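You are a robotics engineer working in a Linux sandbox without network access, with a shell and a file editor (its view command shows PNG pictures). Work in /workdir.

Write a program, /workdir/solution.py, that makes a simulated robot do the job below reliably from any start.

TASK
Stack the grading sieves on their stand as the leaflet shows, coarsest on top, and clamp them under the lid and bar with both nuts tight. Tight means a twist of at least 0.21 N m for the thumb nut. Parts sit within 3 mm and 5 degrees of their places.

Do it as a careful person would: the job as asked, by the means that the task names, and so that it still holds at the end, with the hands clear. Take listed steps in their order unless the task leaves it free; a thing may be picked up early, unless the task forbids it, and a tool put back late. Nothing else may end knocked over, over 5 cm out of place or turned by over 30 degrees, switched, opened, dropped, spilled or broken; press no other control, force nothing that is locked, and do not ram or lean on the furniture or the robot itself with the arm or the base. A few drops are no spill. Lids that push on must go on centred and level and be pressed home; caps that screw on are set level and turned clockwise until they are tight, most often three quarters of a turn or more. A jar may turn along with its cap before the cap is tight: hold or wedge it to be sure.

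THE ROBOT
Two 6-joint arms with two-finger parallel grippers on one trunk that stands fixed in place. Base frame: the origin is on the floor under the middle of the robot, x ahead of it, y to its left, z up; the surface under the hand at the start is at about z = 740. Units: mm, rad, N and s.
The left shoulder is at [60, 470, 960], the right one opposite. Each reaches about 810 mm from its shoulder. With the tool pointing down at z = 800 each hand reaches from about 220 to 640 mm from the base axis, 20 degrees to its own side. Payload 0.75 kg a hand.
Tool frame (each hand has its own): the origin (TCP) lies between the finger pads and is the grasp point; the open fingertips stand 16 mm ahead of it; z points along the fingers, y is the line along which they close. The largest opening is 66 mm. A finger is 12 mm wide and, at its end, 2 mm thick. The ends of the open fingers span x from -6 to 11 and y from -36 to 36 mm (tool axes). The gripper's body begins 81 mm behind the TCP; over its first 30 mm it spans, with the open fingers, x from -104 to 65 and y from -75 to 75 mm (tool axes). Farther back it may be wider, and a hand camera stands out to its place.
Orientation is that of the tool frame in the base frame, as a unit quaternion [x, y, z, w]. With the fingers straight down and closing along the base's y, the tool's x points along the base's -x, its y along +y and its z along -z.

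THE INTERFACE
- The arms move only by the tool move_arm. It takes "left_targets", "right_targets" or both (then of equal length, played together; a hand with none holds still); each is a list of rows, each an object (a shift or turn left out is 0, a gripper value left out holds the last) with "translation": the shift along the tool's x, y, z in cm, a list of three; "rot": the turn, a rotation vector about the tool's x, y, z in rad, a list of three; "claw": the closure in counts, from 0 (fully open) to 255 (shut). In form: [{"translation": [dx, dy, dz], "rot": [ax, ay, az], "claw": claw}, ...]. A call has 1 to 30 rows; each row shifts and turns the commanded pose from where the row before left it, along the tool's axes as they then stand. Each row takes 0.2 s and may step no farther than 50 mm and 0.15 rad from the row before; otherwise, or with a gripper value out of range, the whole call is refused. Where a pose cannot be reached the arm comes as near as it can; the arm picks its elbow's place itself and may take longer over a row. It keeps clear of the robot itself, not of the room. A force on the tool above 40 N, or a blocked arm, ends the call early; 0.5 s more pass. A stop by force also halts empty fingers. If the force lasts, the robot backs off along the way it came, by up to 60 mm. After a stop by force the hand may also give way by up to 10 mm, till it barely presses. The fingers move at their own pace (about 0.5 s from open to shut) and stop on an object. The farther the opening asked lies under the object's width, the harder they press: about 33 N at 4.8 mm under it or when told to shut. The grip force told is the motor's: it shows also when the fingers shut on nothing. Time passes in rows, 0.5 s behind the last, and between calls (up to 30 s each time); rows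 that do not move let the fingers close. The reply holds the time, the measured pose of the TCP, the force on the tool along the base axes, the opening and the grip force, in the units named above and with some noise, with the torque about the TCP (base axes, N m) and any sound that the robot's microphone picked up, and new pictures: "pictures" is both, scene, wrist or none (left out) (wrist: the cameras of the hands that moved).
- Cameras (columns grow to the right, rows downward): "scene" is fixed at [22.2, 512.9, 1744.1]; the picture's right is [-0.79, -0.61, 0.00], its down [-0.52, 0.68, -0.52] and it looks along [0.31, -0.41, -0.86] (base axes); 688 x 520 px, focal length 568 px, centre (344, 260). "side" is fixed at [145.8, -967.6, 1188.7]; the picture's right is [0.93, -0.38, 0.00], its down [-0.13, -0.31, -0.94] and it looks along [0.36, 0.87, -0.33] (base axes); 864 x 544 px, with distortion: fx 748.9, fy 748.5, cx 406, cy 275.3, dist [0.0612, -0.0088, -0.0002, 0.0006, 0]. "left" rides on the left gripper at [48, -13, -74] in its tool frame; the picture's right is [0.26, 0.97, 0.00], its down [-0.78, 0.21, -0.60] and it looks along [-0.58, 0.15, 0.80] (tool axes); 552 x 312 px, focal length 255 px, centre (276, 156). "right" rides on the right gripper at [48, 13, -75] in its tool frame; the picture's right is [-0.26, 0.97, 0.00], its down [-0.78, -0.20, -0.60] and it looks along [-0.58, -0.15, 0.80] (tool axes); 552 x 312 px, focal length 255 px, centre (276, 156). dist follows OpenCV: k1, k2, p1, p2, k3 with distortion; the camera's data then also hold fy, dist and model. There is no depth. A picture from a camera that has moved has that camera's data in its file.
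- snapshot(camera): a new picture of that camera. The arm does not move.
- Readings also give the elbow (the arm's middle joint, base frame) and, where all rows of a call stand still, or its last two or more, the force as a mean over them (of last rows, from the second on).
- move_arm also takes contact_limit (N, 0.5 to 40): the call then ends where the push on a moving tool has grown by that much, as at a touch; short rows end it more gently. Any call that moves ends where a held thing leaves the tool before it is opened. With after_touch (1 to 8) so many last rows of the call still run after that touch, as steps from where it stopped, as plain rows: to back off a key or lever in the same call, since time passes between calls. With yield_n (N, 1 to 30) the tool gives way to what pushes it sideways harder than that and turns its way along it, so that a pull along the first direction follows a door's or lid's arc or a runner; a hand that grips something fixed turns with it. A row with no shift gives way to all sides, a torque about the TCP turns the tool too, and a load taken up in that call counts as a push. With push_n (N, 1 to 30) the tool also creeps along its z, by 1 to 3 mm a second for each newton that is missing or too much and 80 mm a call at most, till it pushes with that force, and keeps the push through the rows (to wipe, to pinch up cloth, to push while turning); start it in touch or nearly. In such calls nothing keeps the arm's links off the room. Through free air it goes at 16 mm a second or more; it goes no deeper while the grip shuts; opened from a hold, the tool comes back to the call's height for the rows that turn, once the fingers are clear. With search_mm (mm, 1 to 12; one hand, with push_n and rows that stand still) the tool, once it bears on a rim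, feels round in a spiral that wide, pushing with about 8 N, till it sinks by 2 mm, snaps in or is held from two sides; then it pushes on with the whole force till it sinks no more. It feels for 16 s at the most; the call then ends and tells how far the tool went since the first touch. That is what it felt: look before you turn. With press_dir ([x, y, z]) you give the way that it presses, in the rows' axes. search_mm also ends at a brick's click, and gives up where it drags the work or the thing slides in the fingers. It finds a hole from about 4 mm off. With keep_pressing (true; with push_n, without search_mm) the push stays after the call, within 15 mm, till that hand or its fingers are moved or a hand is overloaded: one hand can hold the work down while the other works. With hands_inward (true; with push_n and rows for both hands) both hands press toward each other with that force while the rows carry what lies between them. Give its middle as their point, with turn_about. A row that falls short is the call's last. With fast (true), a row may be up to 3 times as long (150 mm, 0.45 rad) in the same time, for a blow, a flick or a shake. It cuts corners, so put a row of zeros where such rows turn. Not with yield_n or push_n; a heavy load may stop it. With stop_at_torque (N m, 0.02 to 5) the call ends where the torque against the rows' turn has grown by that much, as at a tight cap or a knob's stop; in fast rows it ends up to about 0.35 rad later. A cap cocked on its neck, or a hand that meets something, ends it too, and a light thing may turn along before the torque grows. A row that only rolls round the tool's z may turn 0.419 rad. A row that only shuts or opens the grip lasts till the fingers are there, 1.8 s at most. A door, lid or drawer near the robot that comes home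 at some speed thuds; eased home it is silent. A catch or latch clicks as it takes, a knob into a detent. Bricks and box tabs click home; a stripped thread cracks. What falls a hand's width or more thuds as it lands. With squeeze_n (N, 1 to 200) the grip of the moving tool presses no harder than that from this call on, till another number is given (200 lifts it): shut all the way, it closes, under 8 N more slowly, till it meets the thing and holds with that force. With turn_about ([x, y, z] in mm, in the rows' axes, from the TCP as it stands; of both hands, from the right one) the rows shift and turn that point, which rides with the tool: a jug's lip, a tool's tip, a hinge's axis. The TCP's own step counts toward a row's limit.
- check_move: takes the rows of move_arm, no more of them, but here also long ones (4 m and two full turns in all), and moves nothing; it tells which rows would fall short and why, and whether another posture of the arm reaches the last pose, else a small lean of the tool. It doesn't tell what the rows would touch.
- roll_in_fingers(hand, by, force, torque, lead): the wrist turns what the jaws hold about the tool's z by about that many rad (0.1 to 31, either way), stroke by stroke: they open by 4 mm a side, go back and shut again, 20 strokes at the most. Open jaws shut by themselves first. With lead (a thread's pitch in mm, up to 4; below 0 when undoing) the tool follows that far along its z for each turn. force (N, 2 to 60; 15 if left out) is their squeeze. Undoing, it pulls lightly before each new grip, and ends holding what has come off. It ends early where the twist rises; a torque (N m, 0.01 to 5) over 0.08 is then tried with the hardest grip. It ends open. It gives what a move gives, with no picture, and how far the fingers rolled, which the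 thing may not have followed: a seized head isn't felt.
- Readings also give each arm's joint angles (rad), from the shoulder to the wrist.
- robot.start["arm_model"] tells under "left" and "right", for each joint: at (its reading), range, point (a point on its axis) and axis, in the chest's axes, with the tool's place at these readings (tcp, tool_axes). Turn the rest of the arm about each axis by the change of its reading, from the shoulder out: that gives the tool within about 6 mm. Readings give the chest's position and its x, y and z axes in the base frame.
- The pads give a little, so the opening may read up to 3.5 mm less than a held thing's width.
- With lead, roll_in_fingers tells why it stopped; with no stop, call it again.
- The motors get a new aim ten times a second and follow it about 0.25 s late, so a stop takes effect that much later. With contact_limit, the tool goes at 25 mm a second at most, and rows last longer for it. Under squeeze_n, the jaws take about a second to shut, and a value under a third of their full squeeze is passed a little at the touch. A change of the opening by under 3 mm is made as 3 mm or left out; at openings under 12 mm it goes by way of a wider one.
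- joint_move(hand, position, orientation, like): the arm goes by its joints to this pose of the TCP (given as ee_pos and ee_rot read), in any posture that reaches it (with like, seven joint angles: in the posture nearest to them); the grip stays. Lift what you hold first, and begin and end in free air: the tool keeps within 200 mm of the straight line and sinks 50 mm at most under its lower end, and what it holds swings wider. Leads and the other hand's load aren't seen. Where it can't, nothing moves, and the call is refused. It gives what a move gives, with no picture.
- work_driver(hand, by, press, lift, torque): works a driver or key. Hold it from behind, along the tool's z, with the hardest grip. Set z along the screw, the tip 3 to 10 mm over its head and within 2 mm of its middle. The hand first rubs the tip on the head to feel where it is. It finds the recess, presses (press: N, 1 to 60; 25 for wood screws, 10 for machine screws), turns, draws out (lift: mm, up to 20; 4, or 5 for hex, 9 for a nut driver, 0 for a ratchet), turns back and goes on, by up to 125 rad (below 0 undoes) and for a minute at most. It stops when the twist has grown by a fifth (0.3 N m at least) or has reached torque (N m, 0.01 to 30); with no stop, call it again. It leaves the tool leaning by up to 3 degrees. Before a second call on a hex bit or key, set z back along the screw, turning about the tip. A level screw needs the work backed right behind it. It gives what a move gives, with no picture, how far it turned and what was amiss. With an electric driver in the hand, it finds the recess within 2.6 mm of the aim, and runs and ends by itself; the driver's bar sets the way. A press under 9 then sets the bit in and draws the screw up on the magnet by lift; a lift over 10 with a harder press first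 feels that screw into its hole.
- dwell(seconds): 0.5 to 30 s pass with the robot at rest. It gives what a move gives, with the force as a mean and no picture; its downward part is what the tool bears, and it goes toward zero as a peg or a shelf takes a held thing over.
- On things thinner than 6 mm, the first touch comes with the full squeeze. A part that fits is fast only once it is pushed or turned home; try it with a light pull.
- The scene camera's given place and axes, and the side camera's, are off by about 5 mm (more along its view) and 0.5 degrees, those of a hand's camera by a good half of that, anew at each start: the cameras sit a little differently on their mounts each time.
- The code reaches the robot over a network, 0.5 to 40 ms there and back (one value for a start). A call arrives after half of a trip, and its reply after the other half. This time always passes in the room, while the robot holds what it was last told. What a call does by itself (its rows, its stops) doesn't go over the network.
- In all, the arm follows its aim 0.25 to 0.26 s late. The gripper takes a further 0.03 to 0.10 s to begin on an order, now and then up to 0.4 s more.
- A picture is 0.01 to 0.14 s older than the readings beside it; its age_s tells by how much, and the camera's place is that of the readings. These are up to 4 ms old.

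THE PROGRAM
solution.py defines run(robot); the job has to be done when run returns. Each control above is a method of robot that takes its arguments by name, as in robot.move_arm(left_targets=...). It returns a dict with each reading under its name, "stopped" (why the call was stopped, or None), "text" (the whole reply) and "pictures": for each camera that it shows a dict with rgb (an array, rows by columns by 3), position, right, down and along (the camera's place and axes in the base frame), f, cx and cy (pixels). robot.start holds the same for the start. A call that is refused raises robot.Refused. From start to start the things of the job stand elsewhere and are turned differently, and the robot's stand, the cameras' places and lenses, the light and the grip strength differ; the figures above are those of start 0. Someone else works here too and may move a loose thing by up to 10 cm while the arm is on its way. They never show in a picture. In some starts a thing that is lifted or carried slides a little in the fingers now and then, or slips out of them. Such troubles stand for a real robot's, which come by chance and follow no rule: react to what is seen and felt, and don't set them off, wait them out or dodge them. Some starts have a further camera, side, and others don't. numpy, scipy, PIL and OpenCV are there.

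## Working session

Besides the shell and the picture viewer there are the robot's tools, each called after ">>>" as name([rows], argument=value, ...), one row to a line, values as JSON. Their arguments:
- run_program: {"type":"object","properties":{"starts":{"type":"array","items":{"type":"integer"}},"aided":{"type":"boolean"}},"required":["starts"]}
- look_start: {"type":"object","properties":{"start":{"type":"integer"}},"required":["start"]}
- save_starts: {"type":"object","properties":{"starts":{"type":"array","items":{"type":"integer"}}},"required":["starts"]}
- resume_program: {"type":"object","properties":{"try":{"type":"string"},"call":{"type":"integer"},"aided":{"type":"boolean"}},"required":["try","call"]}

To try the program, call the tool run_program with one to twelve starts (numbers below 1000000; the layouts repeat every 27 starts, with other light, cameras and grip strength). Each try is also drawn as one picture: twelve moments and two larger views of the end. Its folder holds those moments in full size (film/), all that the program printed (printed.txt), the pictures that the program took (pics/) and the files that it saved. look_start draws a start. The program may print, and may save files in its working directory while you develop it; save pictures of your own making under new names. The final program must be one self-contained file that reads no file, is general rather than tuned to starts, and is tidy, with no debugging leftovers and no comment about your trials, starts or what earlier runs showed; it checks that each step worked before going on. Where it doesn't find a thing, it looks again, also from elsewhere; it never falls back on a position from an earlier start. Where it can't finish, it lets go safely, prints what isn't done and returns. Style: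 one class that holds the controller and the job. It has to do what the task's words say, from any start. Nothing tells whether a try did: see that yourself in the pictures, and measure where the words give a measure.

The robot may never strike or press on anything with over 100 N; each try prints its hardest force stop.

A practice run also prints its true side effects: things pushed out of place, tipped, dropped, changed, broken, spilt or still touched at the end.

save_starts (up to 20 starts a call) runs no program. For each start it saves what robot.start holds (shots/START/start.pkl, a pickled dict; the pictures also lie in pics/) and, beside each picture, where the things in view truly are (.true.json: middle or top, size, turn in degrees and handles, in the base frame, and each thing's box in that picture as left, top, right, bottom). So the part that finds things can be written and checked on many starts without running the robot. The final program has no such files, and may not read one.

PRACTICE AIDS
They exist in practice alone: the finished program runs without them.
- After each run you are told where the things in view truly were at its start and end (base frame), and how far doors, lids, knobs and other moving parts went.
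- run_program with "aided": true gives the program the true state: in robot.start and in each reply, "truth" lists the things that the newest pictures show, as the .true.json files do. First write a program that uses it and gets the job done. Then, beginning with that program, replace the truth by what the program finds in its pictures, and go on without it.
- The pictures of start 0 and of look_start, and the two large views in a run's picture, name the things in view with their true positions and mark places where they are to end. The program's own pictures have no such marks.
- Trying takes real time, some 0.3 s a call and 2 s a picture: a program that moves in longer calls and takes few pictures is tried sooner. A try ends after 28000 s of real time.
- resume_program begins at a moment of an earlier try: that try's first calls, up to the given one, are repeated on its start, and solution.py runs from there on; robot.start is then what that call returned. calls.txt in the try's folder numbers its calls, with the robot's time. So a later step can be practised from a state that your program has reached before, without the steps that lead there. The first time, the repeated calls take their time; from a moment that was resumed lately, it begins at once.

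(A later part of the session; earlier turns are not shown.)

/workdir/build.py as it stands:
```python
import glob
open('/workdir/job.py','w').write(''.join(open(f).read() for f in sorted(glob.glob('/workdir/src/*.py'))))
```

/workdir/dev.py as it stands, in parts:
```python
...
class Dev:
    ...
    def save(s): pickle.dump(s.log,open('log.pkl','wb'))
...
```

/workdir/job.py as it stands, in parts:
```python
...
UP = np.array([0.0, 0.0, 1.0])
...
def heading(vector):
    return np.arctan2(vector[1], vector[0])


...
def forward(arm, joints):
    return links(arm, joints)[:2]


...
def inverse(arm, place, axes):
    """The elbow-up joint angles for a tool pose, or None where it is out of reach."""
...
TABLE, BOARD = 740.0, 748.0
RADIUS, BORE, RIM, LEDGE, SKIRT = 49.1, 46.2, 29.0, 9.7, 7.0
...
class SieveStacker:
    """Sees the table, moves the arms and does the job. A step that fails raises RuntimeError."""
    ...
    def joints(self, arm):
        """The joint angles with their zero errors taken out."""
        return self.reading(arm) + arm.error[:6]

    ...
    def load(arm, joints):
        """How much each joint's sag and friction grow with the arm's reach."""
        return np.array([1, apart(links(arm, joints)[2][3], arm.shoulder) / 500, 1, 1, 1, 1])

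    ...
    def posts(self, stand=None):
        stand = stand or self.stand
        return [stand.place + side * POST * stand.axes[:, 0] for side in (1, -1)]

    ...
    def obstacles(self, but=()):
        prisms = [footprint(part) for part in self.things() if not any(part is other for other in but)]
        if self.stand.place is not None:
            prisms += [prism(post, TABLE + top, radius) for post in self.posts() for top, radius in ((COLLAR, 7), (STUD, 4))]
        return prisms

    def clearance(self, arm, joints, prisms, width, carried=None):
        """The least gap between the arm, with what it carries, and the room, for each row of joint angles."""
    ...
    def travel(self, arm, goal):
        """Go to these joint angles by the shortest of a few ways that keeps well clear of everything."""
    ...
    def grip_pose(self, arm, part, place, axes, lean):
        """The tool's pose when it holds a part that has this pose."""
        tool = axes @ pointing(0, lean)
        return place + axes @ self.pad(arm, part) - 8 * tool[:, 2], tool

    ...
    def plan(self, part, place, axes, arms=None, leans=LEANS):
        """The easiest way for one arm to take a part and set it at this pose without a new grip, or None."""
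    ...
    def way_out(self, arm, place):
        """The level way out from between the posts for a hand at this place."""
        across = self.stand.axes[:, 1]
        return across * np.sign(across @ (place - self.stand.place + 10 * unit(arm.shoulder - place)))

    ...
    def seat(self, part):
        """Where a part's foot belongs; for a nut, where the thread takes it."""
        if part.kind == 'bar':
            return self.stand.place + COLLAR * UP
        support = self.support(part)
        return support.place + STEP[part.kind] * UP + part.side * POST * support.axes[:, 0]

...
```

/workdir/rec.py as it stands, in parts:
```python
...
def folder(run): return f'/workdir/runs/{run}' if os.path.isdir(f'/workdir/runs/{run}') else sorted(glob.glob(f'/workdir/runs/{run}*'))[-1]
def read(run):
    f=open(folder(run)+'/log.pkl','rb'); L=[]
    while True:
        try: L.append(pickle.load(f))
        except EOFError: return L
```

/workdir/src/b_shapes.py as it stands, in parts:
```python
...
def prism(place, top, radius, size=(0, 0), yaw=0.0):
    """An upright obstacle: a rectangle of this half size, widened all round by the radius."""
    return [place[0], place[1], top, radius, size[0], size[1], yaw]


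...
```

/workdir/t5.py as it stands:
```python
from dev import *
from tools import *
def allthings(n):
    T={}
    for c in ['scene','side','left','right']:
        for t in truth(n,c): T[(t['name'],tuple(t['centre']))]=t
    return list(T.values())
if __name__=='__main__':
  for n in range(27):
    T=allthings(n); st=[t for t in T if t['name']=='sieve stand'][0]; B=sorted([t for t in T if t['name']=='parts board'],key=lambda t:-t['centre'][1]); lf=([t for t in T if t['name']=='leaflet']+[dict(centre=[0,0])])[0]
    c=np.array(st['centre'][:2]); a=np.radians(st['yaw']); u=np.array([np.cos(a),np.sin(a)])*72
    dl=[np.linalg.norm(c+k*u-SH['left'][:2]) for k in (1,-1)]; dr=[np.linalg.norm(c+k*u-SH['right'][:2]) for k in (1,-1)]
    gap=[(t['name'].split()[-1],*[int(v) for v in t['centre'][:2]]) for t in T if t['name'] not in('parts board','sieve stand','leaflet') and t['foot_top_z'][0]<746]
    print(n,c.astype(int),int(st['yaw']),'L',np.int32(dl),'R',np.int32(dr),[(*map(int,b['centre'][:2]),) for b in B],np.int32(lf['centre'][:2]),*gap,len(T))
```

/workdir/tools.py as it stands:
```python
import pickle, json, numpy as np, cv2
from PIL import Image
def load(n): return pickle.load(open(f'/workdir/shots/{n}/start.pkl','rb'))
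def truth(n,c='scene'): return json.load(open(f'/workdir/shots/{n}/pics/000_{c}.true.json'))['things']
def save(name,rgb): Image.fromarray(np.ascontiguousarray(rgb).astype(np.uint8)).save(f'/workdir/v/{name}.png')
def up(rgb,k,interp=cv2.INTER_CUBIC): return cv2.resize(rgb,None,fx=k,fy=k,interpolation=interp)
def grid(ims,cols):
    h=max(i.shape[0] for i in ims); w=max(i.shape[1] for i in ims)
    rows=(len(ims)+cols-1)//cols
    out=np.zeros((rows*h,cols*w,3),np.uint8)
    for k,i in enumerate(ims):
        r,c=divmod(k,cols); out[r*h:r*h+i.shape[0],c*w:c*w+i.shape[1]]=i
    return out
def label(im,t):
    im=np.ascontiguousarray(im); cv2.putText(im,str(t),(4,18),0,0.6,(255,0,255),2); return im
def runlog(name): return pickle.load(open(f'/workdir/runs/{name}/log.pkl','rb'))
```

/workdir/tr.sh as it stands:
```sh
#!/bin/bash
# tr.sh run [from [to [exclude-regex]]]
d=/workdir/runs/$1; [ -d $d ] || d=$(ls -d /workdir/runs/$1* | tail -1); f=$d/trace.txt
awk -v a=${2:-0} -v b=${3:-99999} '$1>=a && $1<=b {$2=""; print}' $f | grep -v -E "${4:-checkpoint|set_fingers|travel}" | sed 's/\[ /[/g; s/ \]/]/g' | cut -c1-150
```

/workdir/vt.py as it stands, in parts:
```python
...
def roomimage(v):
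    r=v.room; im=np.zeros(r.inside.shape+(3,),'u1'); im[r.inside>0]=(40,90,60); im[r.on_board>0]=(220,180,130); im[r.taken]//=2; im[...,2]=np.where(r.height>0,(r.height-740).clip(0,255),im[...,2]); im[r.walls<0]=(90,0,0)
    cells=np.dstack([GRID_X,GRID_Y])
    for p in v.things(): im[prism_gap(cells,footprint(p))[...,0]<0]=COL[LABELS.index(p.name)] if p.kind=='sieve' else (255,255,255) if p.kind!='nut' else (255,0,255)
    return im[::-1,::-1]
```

```bash
cd /workdir; cat > off.py <<'E'
"offline: load a checkpoint"
from vt import *
import pickle,glob
def state(run,n,L=None):
    L=L or rec.read(run); fs=sorted(int(f.split('_')[-1][:-4]) for f in glob.glob(rec.folder(run)+'/state_*.pkl')); k=max(f for f in fs if f<=n)
    j=SieveStacker.__new__(SieveStacker); j.__dict__.update(pickle.load(open(rec.folder(run)+'/state_%d.pkl'%k,'rb')))
    f=int(open(rec.folder(run)+'/trace.txt').readline().split()[0]); i=n-f
    while not isinstance(L[i][2],dict) or 'left_width' not in L[i][2]: i-=1
    j.now=L[i][2]; j.robot=None; return j
E
cat > t24.py <<'E'
from off import *
j=state('021_start2',138); arm=j.arms[1]; p=j.layers[0]; plan=j.plan(p,j.seat(p),j.stand.axes); print(j.posts())
tcp,tool=j.grip_pose(arm,p,j.seat(p)+34*UP,plan.axes,plan.lean); pl=tcp+70*j.way_out(arm,tcp); print(tcp,pl,np.degrees(heading(-tool[:,0])))
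g=inverse(arm,pl,tool); pr=j.obstacles()+[prism((0,0),BOARD+RIM,2000)]
q=np.linspace(j.joints(arm),g,25); print(j.clearance(arm,q,pr,66)); 
for k,o in enumerate(pr): print(np.array(o),j.clearance(arm,g,[o],66))
j.move=lambda arm,way,*a:print([forward(arm,w)[0] for w in way]) or True
arm.unsure=False; j.travel(arm,g)
save('a',up(roomimage(j).copy(),2))
E
python t24.py
```

```text
[array([426.4,  84.4, 739.1]), array([385.4, -53.6, 738.9])]
[358.4  16.6 823.1] [291.3  36.6 823.4] 88.44427259232089
[106.5 106.5 106.5 106.5 106.5 106.5 106.5 106.5 106.5 106.5 106.5 106.5 101.6  81.2  61.8  45.   34.1  33.3  11.8  -8.8 -17.4  -5.4  13.  -16.9 -45.7]
[405.9  15.4 759.    0.   95.   65.    1.3] [-45.7]
[ 528.1 -306.   777.    50.1    0.     0.     0. ] [-45.7]
[402.5 433.  781.   50.1   0.    0.    0. ] [-45.7]
[ 420.7 -366.2  777.9   50.1    0.     0.     0. ] [-45.7]
[626.9 410.4 782.1  50.1   0.    0.    0. ] [-45.7]
[ 499.9 -179.7  778.3   50.1    0.     0.     0. ] [-45.7]
[343.3 226.6 778.8  50.1   0.    0.    0. ] [-45.7]
[565.7 184.6 777.6  50.1   0.    0.    0. ] [-45.7]
[ 586.3 -415.7  777.2   50.1    0.     0.     0. ] [-45.7]
[ 320.4 -299.8  764.7    0.    88.    13.     1.6] [-45.7]
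[451.8 249.8 765.8  16.    0.    0.    0. ] [-45.7]
[436.6 189.7 765.4  16.    0.    0.    0. ] [-45.7]
[426.4  84.4 941.    7.    0.    0.    0. ] [-45.7]
[426.4  84.4 969.    4.    0.    0.    0. ] [-45.7]
[385.4 -53.6 941.    7.    0.    0.    0. ] [-45.7]
[385.4 -53.6 969.    4.    0.    0.    0. ] [-45.7]
[   0.    0.  777. 2000.    0.    0.    0.] [-45.7]
[array([291.3,  36.6, 823.4])]
```

```bash
cd /workdir; cat > t25.py <<'E'
from off import *
ims=[]
for s in (1,2,4,5,6,7,8,10,11):
    j=state('021_start%d'%s,50); ims.append(label(up(roomimage(j).copy(),1),str(s)))
save('a',grid(ims,3))
E
python t25.py
```

```text
(no output)
```

View /workdir/v/a.png

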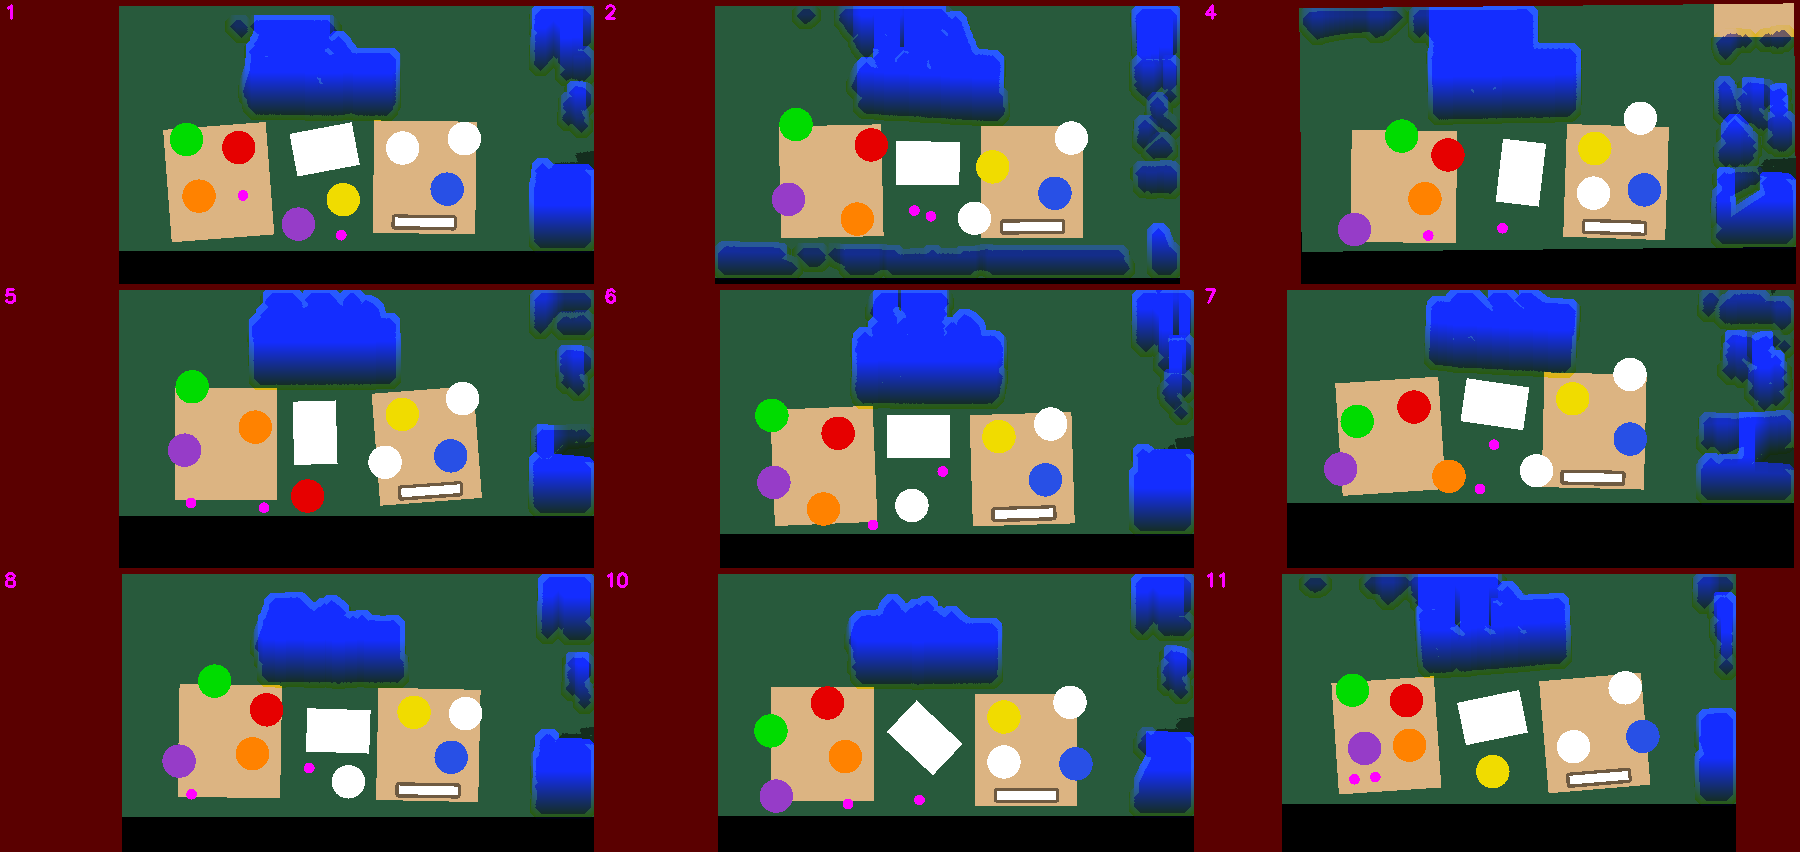

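```bash
cd /workdir; python t5.py | cut -c1-150; python - <<'E'
import tools
for n in range(27):
    s=tools.load(n); print(n,s['left_ee_pos'],s['right_ee_pos'],end=' | ' if n%2==0 else '\n')
E
```

```text
0 [564  32] -87 L [719 619] R [665 761] [(502, 327), (494, -302)] [0 0] ('sieve', 403, -69) ('nut', 443, 108) ('nut', 428, 38) 14
1 [552  23] -80 L [723 609] R [657 740] [(452, 342), (466, -277)] [0 0] ('sieve', 327, 103) ('sieve', 401, -32) ('nut', 293, -26) 14
2 [516  18] -90 L [694 593] R [617 722] [(458, 309), (460, -296)] [0 0] ('pan', 351, -121) ('sieve', 630, 417) ('nut', 374, 58) ('nut', 357, 7) 14
3 [446 -24] -167 L [600 660] R [533 649] [(391, 321), (416, -282)] [696  18] ('sieve', 397, -451) ('lid', 591, -374) ('nut', 346, 106) ('nut', 524, 99
4 [481  27] -8 L [669 556] R [692 615] [(447, -258)] [0 0] ('lid', 639, -334) ('nut', 315, 86) 13
5 [551  49] 1 L [702 594] R [766 666] [(509, -288)] [0 0] ('sieve', 694, 419) ('sieve', 362, 72) ('nut', 327, 203) ('nut', 341, 423) 13
6 [544  45] -89 L [694 598] R [657 759] [(460, 330), (448, -268)] [746  18] ('pan', 338, 64) ('sieve', 403, 482) ('sieve', 606, 491) ('nut', 277, 182)
7 [647 113] -98 L [718 661] R [771 885] [(561, -186)] [0 0] ('pan', 446, -11) ('sieve', 451, 580) ('sieve', 429, 251) ('lid', 736, -293) ('nut', 392, 
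8 [505  -8] -91 L [706 603] R [590 695] [(466, 318), (466, -282)] [751  11] ('pan', 352, -41) ('sieve', 404, 472) ('sieve', 649, 368) ('nut', 392, 78)
9 [518 236] 67 L [514 524] R [912 770] [(455, -62)] [0 0] ('sieve', 594, 719) ('sieve', 328, 258) ('lid', 633, -172) 13
10 [484  23] -133 L [624 615] R [578 722] [(464, 330), (446, -283)] [746  18] ('sieve', 507, 487) ('nut', 298, 39) ('nut', 288, 254) 15
11 [557 110] -79 L [668 563] R [721 810] [(504, -197)] [0 0] ('sieve', 395, 112) 13
12 [523 103] -17 L [658 524] R [766 712] [(466, 368), (459, -230)] [750  77] ('pan', 326, 25) ('lid', 645, -324) ('nut', 291, 432) ('nut', 347, 136) 1
13 [482  40] -90 L [655 553] R [608 718] [(456, 334), (454, -275)] [0 0] ('sieve', 339, 94) ('nut', 344, -67) 14
14 [583 140] -99 L [650 593] R [743 865] [(496, -138)] [0 0] ('lid', 676, -220) ('nut', 448, 159) ('nut', 352, 195) 13
15 [510 100] -21 L [651 514] R [750 708] [(442, -167)] [0 0] ('sieve', 590, 610) ('nut', 348, 202) 13
16 [527 204] -115 L [548 536] R [749 891] [(462, -113)] [0 0] ('pan', 349, 181) ('sieve', 416, -266) ('nut', 381, 274) 13
17 [517  30] -173 L [591 682] R [624 733] [(458, -229)] [0 0] ('pan', 330, -12) ('nut', 269, 153) ('nut', 329, 167) 13
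18 [544 173] 3 L [628 510] R [852 760] [(506, 497), (497, -154)] [0 0] ('pan', 370, 66) ('sieve', 618, 666) ('nut', 366, 262) ('nut', 389, 202) 14
19 [536  28] -34 L [720 578] R [704 680] [(507, -274)] [0 0] ('lid', 667, -420) ('nut', 366, 79) 13
20 [519  -6] -80 L [722 602] R [613 696] [(438, 340), (449, -297)] [0 0] ('sieve', 352, -30) ('nut', 397, 98) 14
21 [538   1] -85 L [725 616] R [627 719] [(446, 344), (458, -305)] [749 -26] ('pan', 359, -64) ('nut', 363, 48) 15
22 [537  14] -106 L [696 629] R [617 743] [(440, 339), (448, -305)] [0 0] ('pan', 355, -64) ('sieve', 393, 494) ('lid', 582, -467) ('nut', 390, 26) 14
23 [519  13] -85 L [704 594] R [620 716] [(460, 335), (461, -307)] [746  18] ('sieve', 638, 449) ('sieve', 342, 1) ('sieve', 368, 156) ('nut', 518, 16
24 [533 202] -87 L [585 508] R [766 879] [(456, 542), (453, -125)] [754 200] ('sieve', 346, 208) ('nut', 476, 345) 15
25 [540  53] -154 L [611 667] R [643 777] [(508, -266)] [0 0] ('sieve', 696, 456) ('nut', 314, 362) ('nut', 379, 89) 13
26 [522   9] -89 L [706 603] R [616 718] [(457, -289)] [0 0] ('nut', 324, 80) 13
0 [343.5, 76.2, 962.4] [363.4, -205.8, 1046.7] | 1 [332.8, 117.2, 984.1] [301.6, -184.6, 1088.9]
2 [339.4, 95.9, 1040.0] [386.3, -275.9, 1044.4] | 3 [351.4, 21.1, 961.4] [433.6, -327.8, 1023.1]
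4 [272.4, 96.3, 1060.0] [349.7, -228.5, 1078.1] | 5 [283.2, 55.0, 1062.0] [349.4, -228.6, 1043.8]
6 [385.4, 157.4, 962.0] [319.1, -150.8, 1047.7] | 7 [321.5, 146.4, 1035.6] [267.5, -107.8, 1072.8]
8 [344.6, 73.9, 990.3] [361.4, -208.2, 1007.6] | 9 [349.7, 227.6, 1058.6] [350.7, -40.2, 1014.0]
10 [400.5, 112.4, 962.2] [364.2, -203.7, 1041.0] | 11 [272.3, 97.7, 1078.8] [335.1, -109.6, 1036.3]
12 [380.3, 170.0, 986.2] [274.8, -88.2, 1053.9] | 13 [344.2, 77.1, 1033.2] [305.8, -177.4, 1063.5]
14 [317.1, 156.8, 1046.4] [278.6, -73.4, 1060.2] | 15 [267.0, 111.3, 1065.3] [392.2, -138.6, 963.1]
16 [309.2, 171.0, 1075.9] [346.5, -62.2, 962.3] | 17 [279.1, 71.8, 1085.2] [267.5, -108.3, 1071.6]
18 [402.4, 277.0, 1046.2] [282.4, -59.9, 1057.9] | 19 [282.5, 57.0, 1060.9] [261.6, -122.5, 1076.1]
20 [338.2, 100.8, 1043.0] [265.7, -112.8, 1083.8] | 21 [348.7, 46.7, 961.4] [411.4, -330.5, 1011.5]
22 [337.6, 102.4, 1008.7] [340.0, -242.8, 1072.5] | 23 [344.6, 70.6, 1030.0] [349.3, -228.9, 1030.9]
24 [351.1, 226.4, 988.2] [278.6, -77.3, 1066.6] | 25 [274.7, 89.9, 1072.0] [315.4, -158.6, 1059.6]
26 [280.0, 69.1, 1064.6] [401.0, -307.6, 1009.7] | 
```

```bash
cd /workdir; ./tr.sh 021_start5 486 624 'checkpoint|set_fingers|travel' | grep -v "sight first" | head -70
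```

```text
486  mount bar
486  see_support bar plan(right lean 20 strain 1.1)
489  sight lid [399.6 19.6 915.3] d[-0. -0.1 0.4] t0.3 y80.2 m0.97 s0.87 err[4.6 3.5 0.8] T0/127.0
489  sight studs [400.3 20.5 740.5] d[0.1 -1.3 -0.7] t0.1 y80.3 m0.74 s0.74 err[3.3 2.6 1.] T0/80.0
491  sight lid [399.9 19.2 914.1] d[0.2 -0.4 -1.2] t0.2 y80.2 m1.00 s0.56 err[4.9 3.2 -0.4] T0/127.0
491  take bar plan(right lean 20 strain 1.1)
494  sight bar [380.8 -291.2 752.8] d[0.6 2.2 -2.2] t0.0 y94.1 m1.00 s0.64 err[5.8 5.8 -2.2] T0/-86.0
494  sight bar [381. -290.9 751.8] d[0.8 2.5 -2.9] t1.1 y94.2 m1.00 s0.64 err[5.9 6.1 -3.2] T0/-86.0
496  sight bar [381.3 -291.6 753.5] d[0.5 -0.4 -1.5] t0.1 y94.2 m0.97 s0.65 err[6.3 5.3 -1.5] T0/-86.0
496  sight bar [381.3 -292.2 753.] d[0.5 -0.9 0.2] t0.7 y94.2 m1.00 s0.66 err[6.3 4.8 -2.] T0/-86.0
496  grasp bar plan(right lean 20 strain 1.1) 45
497  settle True 1 miss [0.2 0.1 -0.9] [0.2 0.3 -0.3] F [0. 0.1 3.8]
498  settle True 0 miss [-1.2 0.6 -0.1] [0.1 0. -0.3] F [-6.4 -2.8 3.5]
501  sight bar [382.7 -290.7 796.1] d[0.2 0.3 -0.3] t0.7 y94.5 m0.66 s0.25 err[6.7 6.2 -2.9] T0/-86.0
501  held [2.3 -0.2 17.2] [0.1 19.2 0.1] w 25.2
501  bring bar
503  sight bar [317.9 33.5 989.7] d[-0. -0. -0.] t0.6 y80.1 m0.60 s0.23 err[4.9 5.5 -3.3] T1/-100.0
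503  sight bar [317.6 33.9 990.4] d[-0.2 0.4 0.7] t1.3 y79.8 m0.68 s0.25 err[4.6 6. -2.6] T1/-100.0
503  held [2.3 -0.2 17.2] [0.1 19.3 0.1] w 25.2
505  slip_on bar
506  sight bar [401.7 18.3 970.5] d[-0.1 -0. 0.1] t0.8 y79.9 m0.68 s0.25 err[4.8 5.4 -2.5] T1/-100.0
506  sight bar [401.5 18.5 971.2] d[-0.3 0.2 0.8] t1.3 y79.6 m0.70 s0.26 err[4.5 5.6 -1.8] T1/-100.0
506  held [2.3 -0.1 17.1] [0.2 19.4 0.2] w 25.2
510  settle True 4 miss [0.1 0.1 -1.6] [-0.1 -0.4 0.] F [11.8 14.9 2.3]
511  STOPPED stopped in row 2 (right hand): it sank and bears again, or is held from two sides; the commanded pose is now the measured one
511  feel 4 [0.4 2.6 -0.7] F [3.8 5.4 3.9]
512  sight bar [401. 22.6 940.5] d[0.1 -0.1 0.1] t2.1 y81.1 m0.44 s0.16 err[4.9 5.4 -2.5] T1/-100.0
512  sight bar [400.5 21.1 941.] d[-0.4 -1.5 0.6] t0.8 y80.5 m0.71 s0.27 err[4.4 4.1 -2.] T1/-100.0
512  held [3.5 0.1 16.] [0.5 21.4 0.3] w 25.2
512  misfit bar 0.9 [-0.6 -0.3 0.]
512  let_go
515  sight bar [399.8 21.8 939.] d[-0.7 0.7 -2.] t0.0 y80.4 m0.88 s0.54 err[3.8 4.8 -2.] T0/-100.0
515  sight bar [399.6 21.1 938.9] d[-0.9 -0. -2.2] t1.1 y80.5 m0.86 s0.52 err[3.6 4. -2.1] T0/-100.0
515  misfit bar -2.0 [0. -0. 0.]
515  mount first nut
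515  see_support first nut plan(left lean 0 strain 0.2)
521  sight bar [399.4 21.7 941.7] d[-2.3 -1.1 -0.] t0.0 y80.0 m0.59 s0.25 err[3.4 4.7 0.7] T0/-100.0
521  take first nut plan(left lean 0 strain 0.2)
526  grasp first nut plan(left lean 0 strain 0.2) 45
527  settle True 1 miss [0.3 1.6 0.6] [-0.1 -0.1 0.3] F [1.4 -1.3 4.5]
529  settle True 1 miss [-0.5 -0.6 -0.] [-0.1 -0.3 -0.4] F [-5. 0.7 2.4]
532  held [1.6 0.9 21.3] [-1.7 0.1 0.4] w 29.9
532  bring first nut
534  held [1.6 0.9 21.2] [-1.7 0.2 0.4] w 29.9
536  slip_on first nut
537  held [1.6 1.1 21.3] [-2.2 0.6 0.4] w 29.9
537  settle True 0 miss [-0.3 -0.3 -1.5] [-1. -0.1 0.2] F [11.9 -12.2 3.9]
538  feel 2.5 [1.6 1.4 -0.5] F [1.8 -3.8 7.]
539  held [1.4 0.9 21.3] [-2.3 0.8 0.4] w 29.9
539  misfit first nut -0.0 [-0.3 0.1 0.]
539  let_go
542  misfit first nut 1.3 [0. -0. 0.]
542  tighten first nut
547  settle True 0 miss [0.5 0.1 0.7] [-0.2 0.1 -0.1] F [11.5 -12.1 2.6]
549  roll True q-2.81 M [-0.1, 0.24, 0.06] w 30.4
552  stroke left first nut 5.60 0.20 -> False
554  settle True 2 miss [-0.2 -0.2 -0.9] [0.1 0.5 0.1] F [-0.8 0.8 -2.7]
556  roll True q-2.81 M [-0.42, -0.11, 0.08] w 30.4
559  stroke left first nut 5.60 0.20 -> False
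560  settle True 1 miss [0.5 -0.6 1.3] [-0.2 0.8 -0.6] F [-5.5 5.5 1.1]
562  roll True q-2.79 M [-0.04, 0.29, 0.05] w 29.9
565  stroke left first nut 5.60 0.20 -> False
567  settle True 2 miss [-0.8 -0.2 -1.4] [-0.4 1.4 -0.1] F [-6.5 7.2 -3.9]
569  roll True q-2.81 M [-0.28, -0.11, 0.03] w 30.2
572  stroke left first nut 5.60 0.20 -> False
574  settle True 2 miss [0.3 0.9 0.7] [1. 0.7 -0.1] F [-6.2 5.9 -5.]
576  roll True q-2.81 M [-0.26, -0.03, 0.07] w 30.2
579  stroke left first nut 5.60 0.20 -> False
583  settle True 4 miss [0.3 0.5 0.8] [-0.2 0.8 -0.2] F [-5.8 6.2 -1.5]
585  roll True q-2.81 M [-0.25, -0.02, 0.04] w 29.9
```

```bash
cd /workdir; ./tr.sh 021_start5 586 624 'checkpoint|set_fingers|travel|held' | head -24; python - <<'E'
import rec,numpy as np
L=rec.read('021_start5')
for n in range(584,603):
    nm,k,r=L[n]; T=[(t['centre'],t['yaw']) for t in r.get('truth',[]) if 'nut' in t['name'] and t['centre'][2]>900]
    print(n,nm,{a:(b if 'targets' not in a else len(b)) for a,b in k.items()},r['left_joint angles'][6],r['left_moment'],r['left_width'],T,r['stopped'] and r['stopped'][:120])
E
python sv.py 021_start5 2 0 521 606; cp v/a.png v/b.png;  python sv.py 021_start8 2 0 427 431; python - <<'E'
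import cv2,numpy as np
a,b=cv2.imread('/workdir/v/a.png'),cv2.imread('/workdir/v/b.png'); print(a.shape,b.shape)
E
grep -n "sight bar" runs/021_start8/trace.txt | tail -4; grep -n "sight bar" runs/021_start5/trace.txt | tail -4
```

```text
588  sight first nut [432. 92.3 952.4] d[5.1 0.6 -1.1] t0.2 y-55.6 m0.66 s0.66 err[5. 1.3 1.4] T0/62.0
588  stroke left first nut 5.60 0.20 -> False
591  settle True 3 miss [-0.2 0.1 1.3] [0.1 1.1 0.1] F [4.4 -4.6 2.9]
593  STOPPED stopped in row 25 (left hand): the torque grew by the amount asked; the commanded pose is now the measured one
594  roll False q-1.83 M [0.01, -0.01, -0.26] w 29.9
597  sight first nut [434.1 91.8 951.6] d[2. -0.5 -0.9] t0.0 y-55.6 m0.56 s0.56 err[4.1 0.8 0.6] T0/154.0
597  stroke left first nut 5.60 0.20 -> True
599  settle True 2 miss [-0.4 -0.3 -0.] [-0.6 0.6 0.2] F [-12.5 11.7 -4.1]
601  STOPPED stopped in row 3 (left hand): the torque grew by the amount asked; the commanded pose is now the measured one
602  roll False q2.76 M [0.06, 0.36, -0.15] w 30.2
604  roll True q2.77 M [0.14, 0.25, -0.01] w 55.4
605  sight first nut [434.3 91.8 951.3] d[0.2 -0. -0.2] t0.1 y-55.6 m0.62 s0.61 err[4.3 0.8 0.3] T0/154.0
605  stroke left first nut 0.80 0.05 -> True
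606  mount second nut
606  see_support second nut plan(left lean 30 strain 2.8)
610  sight bar NONE
610  !! see_support RuntimeError('the bar is not at its place')
610  recover
611  mount second nut
611  see_support second nut plan(left lean 30 strain 2.8)
614  sight bar NONE
614  !! see_support RuntimeError('the bar is not at its place')
614  recover
615  mount second nut
584 move_arm {'left_targets': 2} 2.786 [-0.13, -0.29, -0.01] 29.9 [([422.0, 91.0, 961.0], 20.0)] None
585 move_arm {'left_targets': 28, 'stop_at_torque': 0.26} -2.808 [-0.25, -0.02, 0.04] 29.9 [([427.0, 91.0, 959.0], 62.0)] None
586 move_arm {'left_targets': 2} -2.813 [0.14, 0.18, -0.03] 55.1 [([427.0, 91.0, 959.0], 62.0)] None
587 move_arm {'left_targets': 14} 2.779 [-0.14, 0.0, 0.0] 55.1 [([427.0, 91.0, 959.0], 62.0)] None
588 move_arm {'left_targets': 1, 'pictures': 'wrist'} 2.78 [-0.15, -0.04, 0.01] 55.1 [([427.0, 91.0, 959.0], 62.0)] None
589 move_arm {'left_targets': 1} 2.782 [0.27, 0.14, 0.01] 55.1 [([427.0, 91.0, 959.0], 62.0)] None
590 move_arm {'left_targets': 1} 2.78 [0.12, 0.23, -0.02] 55.1 [([427.0, 91.0, 959.0], 62.0)] None
591 move_arm {'left_targets': 1} 2.78 [0.15, 0.26, 0.03] 55.1 [([427.0, 91.0, 959.0], 62.0)] None
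592 move_arm {'left_targets': 2} 2.779 [0.25, -0.05, 0.04] 30.2 [([427.0, 91.0, 959.0], 62.0)] None
593 move_arm {'left_targets': 28, 'stop_at_torque': 0.26} -1.833 [-0.08, -0.16, -0.35] 30.2 [([430.0, 91.0, 959.0], 154.0)] stopped in row 25 (left hand): the torque grew by the amount asked; the commanded pose is now the measured one
594 move_arm {'left_targets': 1} -1.827 [0.01, -0.01, -0.26] 29.9 [([430.0, 91.0, 959.0], 154.0)] None
595 move_arm {'left_targets': 2} -1.794 [-0.12, -0.26, 0.02] 55.1 [([430.0, 91.0, 959.0], 154.0)] None
596 move_arm {'left_targets': 12} 2.812 [0.06, -0.06, 0.0] 55.1 [([430.0, 91.0, 959.0], 154.0)] None
597 move_arm {'left_targets': 1, 'pictures': 'wrist'} 2.812 [0.24, 0.13, -0.02] 55.1 [([430.0, 91.0, 959.0], 154.0)] None
598 move_arm {'left_targets': 1} 2.786 [-0.14, -0.23, 0.04] 55.1 [([430.0, 91.0, 959.0], 154.0)] None
599 move_arm {'left_targets': 1} 2.777 [-0.25, -0.15, 0.05] 55.1 [([430.0, 91.0, 959.0], 154.0)] None
600 move_arm {'left_targets': 2} 2.777 [0.0, 0.12, 0.02] 30.4 [([430.0, 91.0, 959.0], 154.0)] None
601 move_arm {'left_targets': 17, 'stop_at_torque': 0.26} 2.742 [0.04, -0.12, -0.24] 30.4 [([430.0, 91.0, 959.0], 154.0)] stopped in row 3 (left hand): the torque grew by the amount asked; the commanded pose is now the measured one
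602 move_arm {'left_targets': 1} 2.756 [0.06, 0.36, -0.15] 30.2 [([430.0, 91.0, 959.0], 154.0)] None
(624, 1104, 3) (624, 1104, 3)
478: 430  750.0    sight bar NONE
486: 434  753.7    sight bar NONE
494: 438  757.5    sight bar NONE
502: 442  761.2    sight bar NONE
671: 610 1079.9    sight bar NONE
679: 614 1083.7    sight bar NONE
687: 618 1087.5    sight bar NONE
695: 622 1091.3    sight bar NONETraceback (most recent call last):
  File "/workdir/sv.py", line 36, in <module>
    save('a',grid(ims,max(1,min(len(ims),(1700 if half else 2300)//ims[0].shape[1]))))
                                                                   ~~~^^^
IndexError: list index out of range
```

```bash
cd /workdir; cat > t26.py <<'E'
import rec,numpy as np,sys,job
L=rec.read(sys.argv[1]); a=sys.argv[2]
for n in range(int(sys.argv[3]),int(sys.argv[4])):
    nm,k,r=L[n]; T=[(t['centre'],t['tilt']) for t in r.get('truth',[]) if 'nut' in t['name'] and t['centre'][2]>900]; S=[(t['centre'][:2],t['yaw'],t['tilt']) for t in r.get('truth',[]) if 'stand' in t['name']]
    rows=k.get(a+'_targets',[{}]); what='claw%d'%rows[0]['claw'] if 'claw' in rows[0] else 'TURN' if 'stop_at_torque' in k else 'look' if 'pictures' in k else 'back' if len(rows)>8 else 'move'
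    if what not in('look',): print(n,what,r[a+'_ee_pos'],np.round(np.array(r[a+'_joint angles'])[[1,3,4,5]],3).tolist(),r[a+'_ft_force'],*T,*S)
E
python t26.py 021_start5 left 546 572
```

```text
547 move [408.8, 91.6, 975.1] [0.592, 0.984, 0.056, 1.576] [11.5, -12.1, 2.6] ([409.0, 89.0, 966.0], 0) ([397.0, 18.0], 81.0, 0)
548 claw255 [409.2, 91.8, 974.6] [0.59, 0.988, 0.056, 1.573] [12.1, -12.0, 0.5] ([409.0, 89.0, 966.0], 0) ([397.0, 18.0], 81.0, 0)
549 TURN [409.3, 92.8, 973.9] [0.586, 0.997, 0.054, 1.566] [-0.8, 0.7, -2.9] ([409.0, 90.0, 965.0], 0) ([397.0, 19.0], 81.0, 0)
550 claw42 [409.3, 92.7, 974.1] [0.586, 0.997, 0.054, 1.566] [3.7, -4.8, -2.1] ([409.0, 90.0, 965.0], 0) ([397.0, 19.0], 81.0, 0)
551 back [408.8, 92.8, 976.0] [0.585, 0.993, 0.054, 1.571] [-1.1, 2.0, -3.1] ([409.0, 90.0, 965.0], 0) ([397.0, 19.0], 81.0, 0)
553 move [408.0, 90.9, 976.3] [0.585, 0.991, 0.063, 1.569] [7.4, -7.0, 1.2] ([409.0, 90.0, 965.0], 0) ([397.0, 19.0], 81.0, 0)
554 move [409.4, 91.8, 976.4] [0.585, 0.991, 0.054, 1.567] [-0.8, 0.8, -2.7] ([409.0, 90.0, 965.0], 0) ([397.0, 19.0], 81.0, 0)
555 claw255 [408.9, 91.6, 976.4] [0.583, 0.993, 0.052, 1.566] [6.0, -6.1, -1.2] ([409.0, 90.0, 965.0], 0) ([397.0, 19.0], 81.0, 0)
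556 TURN [411.6, 92.9, 975.9] [0.581, 0.997, 0.052, 1.557] [-3.4, 3.1, -4.3] ([411.0, 90.0, 964.0], 0) ([398.0, 19.0], 80.0, 0)
557 claw42 [409.4, 92.0, 975.9] [0.581, 0.997, 0.052, 1.562] [-0.3, 0.9, -2.9] ([411.0, 90.0, 964.0], 0) ([399.0, 19.0], 80.0, 0)
558 back [408.9, 92.5, 977.3] [0.581, 0.995, 0.052, 1.567] [-1.8, 2.0, -2.7] ([411.0, 90.0, 964.0], 0) ([399.0, 19.0], 80.0, 0)
560 move [410.5, 92.1, 973.6] [0.588, 0.993, 0.047, 1.562] [-5.5, 5.5, 1.1] ([411.0, 90.0, 964.0], 0) ([399.0, 19.0], 80.0, 0)
561 claw255 [411.4, 92.4, 973.2] [0.59, 0.993, 0.047, 1.562] [-2.3, 3.2, 3.2] ([411.0, 90.0, 964.0], 0) ([399.0, 19.0], 80.0, 0)
562 TURN [414.5, 93.3, 972.0] [0.593, 0.991, 0.047, 1.557] [2.6, 0.9, 2.7] ([414.0, 90.0, 963.0], 0) ([400.0, 20.0], 79.0, 0)
563 claw42 [412.4, 91.6, 970.4] [0.593, 0.995, 0.047, 1.553] [4.6, -4.5, 3.8] ([414.0, 90.0, 963.0], 0) ([400.0, 20.0], 79.0, 0)
564 back [411.3, 91.7, 970.9] [0.593, 0.993, 0.049, 1.56] [-7.6, 7.4, -2.1] ([414.0, 90.0, 963.0], 0) ([400.0, 20.0], 79.0, 0)
566 move [413.0, 90.8, 975.1] [0.595, 0.977, 0.045, 1.567] [-7.0, 7.1, -4.2] ([414.0, 90.0, 963.0], 0) ([400.0, 20.0], 79.0, 0)
567 move [413.8, 91.8, 976.9] [0.595, 0.972, 0.037, 1.573] [-6.5, 7.2, -3.9] ([414.0, 90.0, 963.0], 0) ([400.0, 20.0], 79.0, 0)
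568 claw255 [413.7, 91.9, 977.6] [0.599, 0.963, 0.037, 1.581] [-9.2, 10.3, -0.2] ([414.0, 90.0, 963.0], 0) ([400.0, 20.0], 79.0, 0)
569 TURN [418.5, 93.4, 976.9] [0.597, 0.967, 0.035, 1.569] [-4.2, 4.9, -0.6] ([417.0, 91.0, 962.0], 0) ([402.0, 20.0], 77.0, 0)
570 claw42 [415.0, 91.0, 976.8] [0.597, 0.967, 0.035, 1.571] [4.2, -3.7, 2.5] ([418.0, 91.0, 962.0], 0) ([402.0, 20.0], 77.0, 0)
571 back [413.6, 91.7, 976.6] [0.597, 0.967, 0.037, 1.578] [-5.4, 6.4, -2.9] ([418.0, 91.0, 962.0], 0) ([402.0, 20.0], 77.0, 0)
```

```bash
cd /workdir; grep -n -E "tighten|!!" runs/021_start10/trace.txt | cut -c1-120; python t26.py 021_start10 right 660 760 | grep -E "TURN|claw255" | cut -c1-170
```

```text
147: 177  298.9    !! nest RuntimeError('the right arm cannot reach that far')
484: 437  737.0     !! travel RuntimeError('the lid slipped out of the fingers')
660: 571  969.2   !! mount RuntimeError('the first nut is not at its place')
680: 586  995.9    !! take RuntimeError('the first nut was not at its place')
697: 596 1013.9    !! take RuntimeError('the first nut was not at its place')
730: 632 1090.0    !! take RuntimeError('the first nut was not at its place')
775: 662 1140.2  tighten first nut
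851: 749 1322.0   !! tighten RuntimeError('the first nut does not run down tight')
854: 750 1323.6  tighten first nut
930: 844 1510.3   !! tighten RuntimeError('the first nut does not run down tight')
933: 845 1511.7  tighten first nut
1009: 942 1696.2   !! tighten RuntimeError('the first nut does not run down tight')
1012: 943 1697.8  tighten first nut
1088:1039 1886.0   !! tighten RuntimeError('the first nut does not run down tight')
668 claw255 [359.7, -39.7, 971.9] [0.661, 0.873, 0.028, 1.641] [12.5, 17.2, 3.9] ([356.0, -34.0, 959.0], 180) ([394.0, 27.0], -122.0, 0)
669 TURN [358.9, -38.9, 974.6] [0.656, 0.871, 0.028, 1.642] [6.4, 11.6, 0.6] ([356.0, -34.0, 961.0], 180) ([394.0, 27.0], -122.0, 0)
673 claw255 [359.6, -39.6, 975.0] [0.654, 0.873, 0.028, 1.639] [8.9, 12.3, 2.4] ([356.0, -34.0, 959.0], 180) ([394.0, 27.0], -122.0, 0)
674 TURN [358.0, -38.9, 975.6] [0.653, 0.873, 0.03, 1.641] [-1.6, 0.6, 0.7] ([355.0, -34.0, 960.0], 180) ([394.0, 27.0], -122.0, 0)
683 claw255 [358.9, -39.1, 973.8] [0.651, 0.883, 0.037, 1.63] [-3.8, -7.2, 0.1] ([355.0, -33.0, 959.0], 180) ([394.0, 27.0], -122.0, 0)
684 TURN [359.0, -38.7, 976.4] [0.649, 0.878, 0.04, 1.634] [4.1, 5.9, 4.6] ([356.0, -33.0, 962.0], 179) ([394.0, 27.0], -122.0, 0)
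689 claw255 [358.8, -40.0, 972.1] [0.648, 0.897, 0.03, 1.621] [7.8, 13.4, 7.6] ([355.0, -34.0, 959.0], 180) ([394.0, 27.0], -122.0, 0)
690 TURN [358.2, -39.3, 972.5] [0.642, 0.904, 0.028, 1.614] [5.9, 9.5, 2.9] ([355.0, -34.0, 959.0], 179) ([394.0, 27.0], -122.0, 0)
696 claw255 [361.6, -38.6, 973.1] [0.642, 0.901, 0.026, 1.604] [-1.2, -1.8, -0.2] ([356.0, -34.0, 959.0], 180) ([394.0, 27.0], -122.0, 0)
697 TURN [359.7, -37.0, 973.6] [0.639, 0.906, 0.03, 1.597] [0.4, 2.2, 2.7] ([356.0, -34.0, 959.0], 178) ([394.0, 27.0], -122.0, 0)
702 claw255 [360.1, -39.8, 973.1] [0.641, 0.904, 0.035, 1.609] [-3.7, -4.6, -0.2] ([356.0, -34.0, 959.0], 180) ([394.0, 27.0], -122.0, 0)
703 TURN [358.7, -38.3, 974.5] [0.641, 0.899, 0.04, 1.613] [4.9, 6.1, 4.0] ([355.0, -34.0, 960.0], 179) ([394.0, 27.0], -122.0, 0)
709 claw255 [360.8, -38.1, 972.7] [0.642, 0.902, 0.035, 1.602] [5.1, 7.1, 2.9] ([356.0, -33.0, 959.0], 180) ([394.0, 27.0], -122.0, 0)
710 TURN [359.2, -37.4, 973.3] [0.641, 0.906, 0.037, 1.6] [2.0, 3.4, 2.3] ([356.0, -34.0, 959.0], 178) ([394.0, 27.0], -122.0, 0)
714 claw255 [360.3, -39.2, 972.4] [0.641, 0.908, 0.031, 1.604] [-0.7, -1.2, -0.4] ([355.0, -34.0, 959.0], 180) ([394.0, 27.0], -122.0, 0)
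715 TURN [359.3, -38.2, 973.0] [0.639, 0.908, 0.037, 1.6] [-2.6, -3.3, 0.4] ([356.0, -34.0, 959.0], 179) ([394.0, 27.0], -122.0, 0)
724 claw255 [360.1, -39.9, 974.0] [0.641, 0.901, 0.024, 1.613] [-7.3, -10.4, -0.2] ([356.0, -34.0, 959.0], 180) ([394.0, 27.0], -122.0, 0)
725 TURN [359.3, -38.7, 974.3] [0.641, 0.901, 0.026, 1.609] [-2.7, -2.3, 0.3] ([356.0, -34.0, 959.0], 178) ([394.0, 27.0], -122.0, 0)
730 claw255 [360.0, -38.7, 973.7] [0.641, 0.901, 0.035, 1.607] [-8.1, -9.8, 0.4] ([355.0, -34.0, 959.0], 180) ([394.0, 27.0], -122.0, 0)
731 TURN [359.1, -38.2, 974.4] [0.639, 0.904, 0.038, 1.606] [-0.4, -0.9, 1.5] ([356.0, -34.0, 960.0], 178) ([394.0, 27.0], -122.0, 0)
736 claw255 [360.5, -39.5, 974.4] [0.641, 0.901, 0.026, 1.609] [-2.2, -1.4, -0.1] ([356.0, -34.0, 959.0], 180) ([394.0, 27.0], -122.0, 0)
737 TURN [358.4, -37.8, 974.9] [0.639, 0.901, 0.03, 1.609] [0.7, 2.2, 0.4] ([355.0, -34.0, 960.0], 179) ([394.0, 27.0], -122.0, 0)
744 claw255 [360.7, -38.2, 972.9] [0.684, 0.827, 0.035, 1.676] [3.5, 5.3, -0.8] ([356.0, -33.0, 959.0], 180) ([394.0, 27.0], -122.0, 0)
745 TURN [359.7, -38.1, 974.9] [0.681, 0.827, 0.033, 1.676] [2.3, 2.9, -1.8] ([356.0, -34.0, 961.0], 179) ([394.0, 27.0], -122.0, 0)
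756 claw255 [359.9, -39.1, 974.7] [0.663, 0.859, 0.03, 1.651] [4.1, 6.8, -0.1] ([356.0, -34.0, 959.0], 180) ([394.0, 27.0], -122.0, 0)
757 TURN [358.9, -37.8, 978.5] [0.658, 0.857, 0.031, 1.649] [10.0, 14.7, 2.0] ([356.0, -34.0, 963.0], 179) ([394.0, 27.0], -122.0, 0)
```

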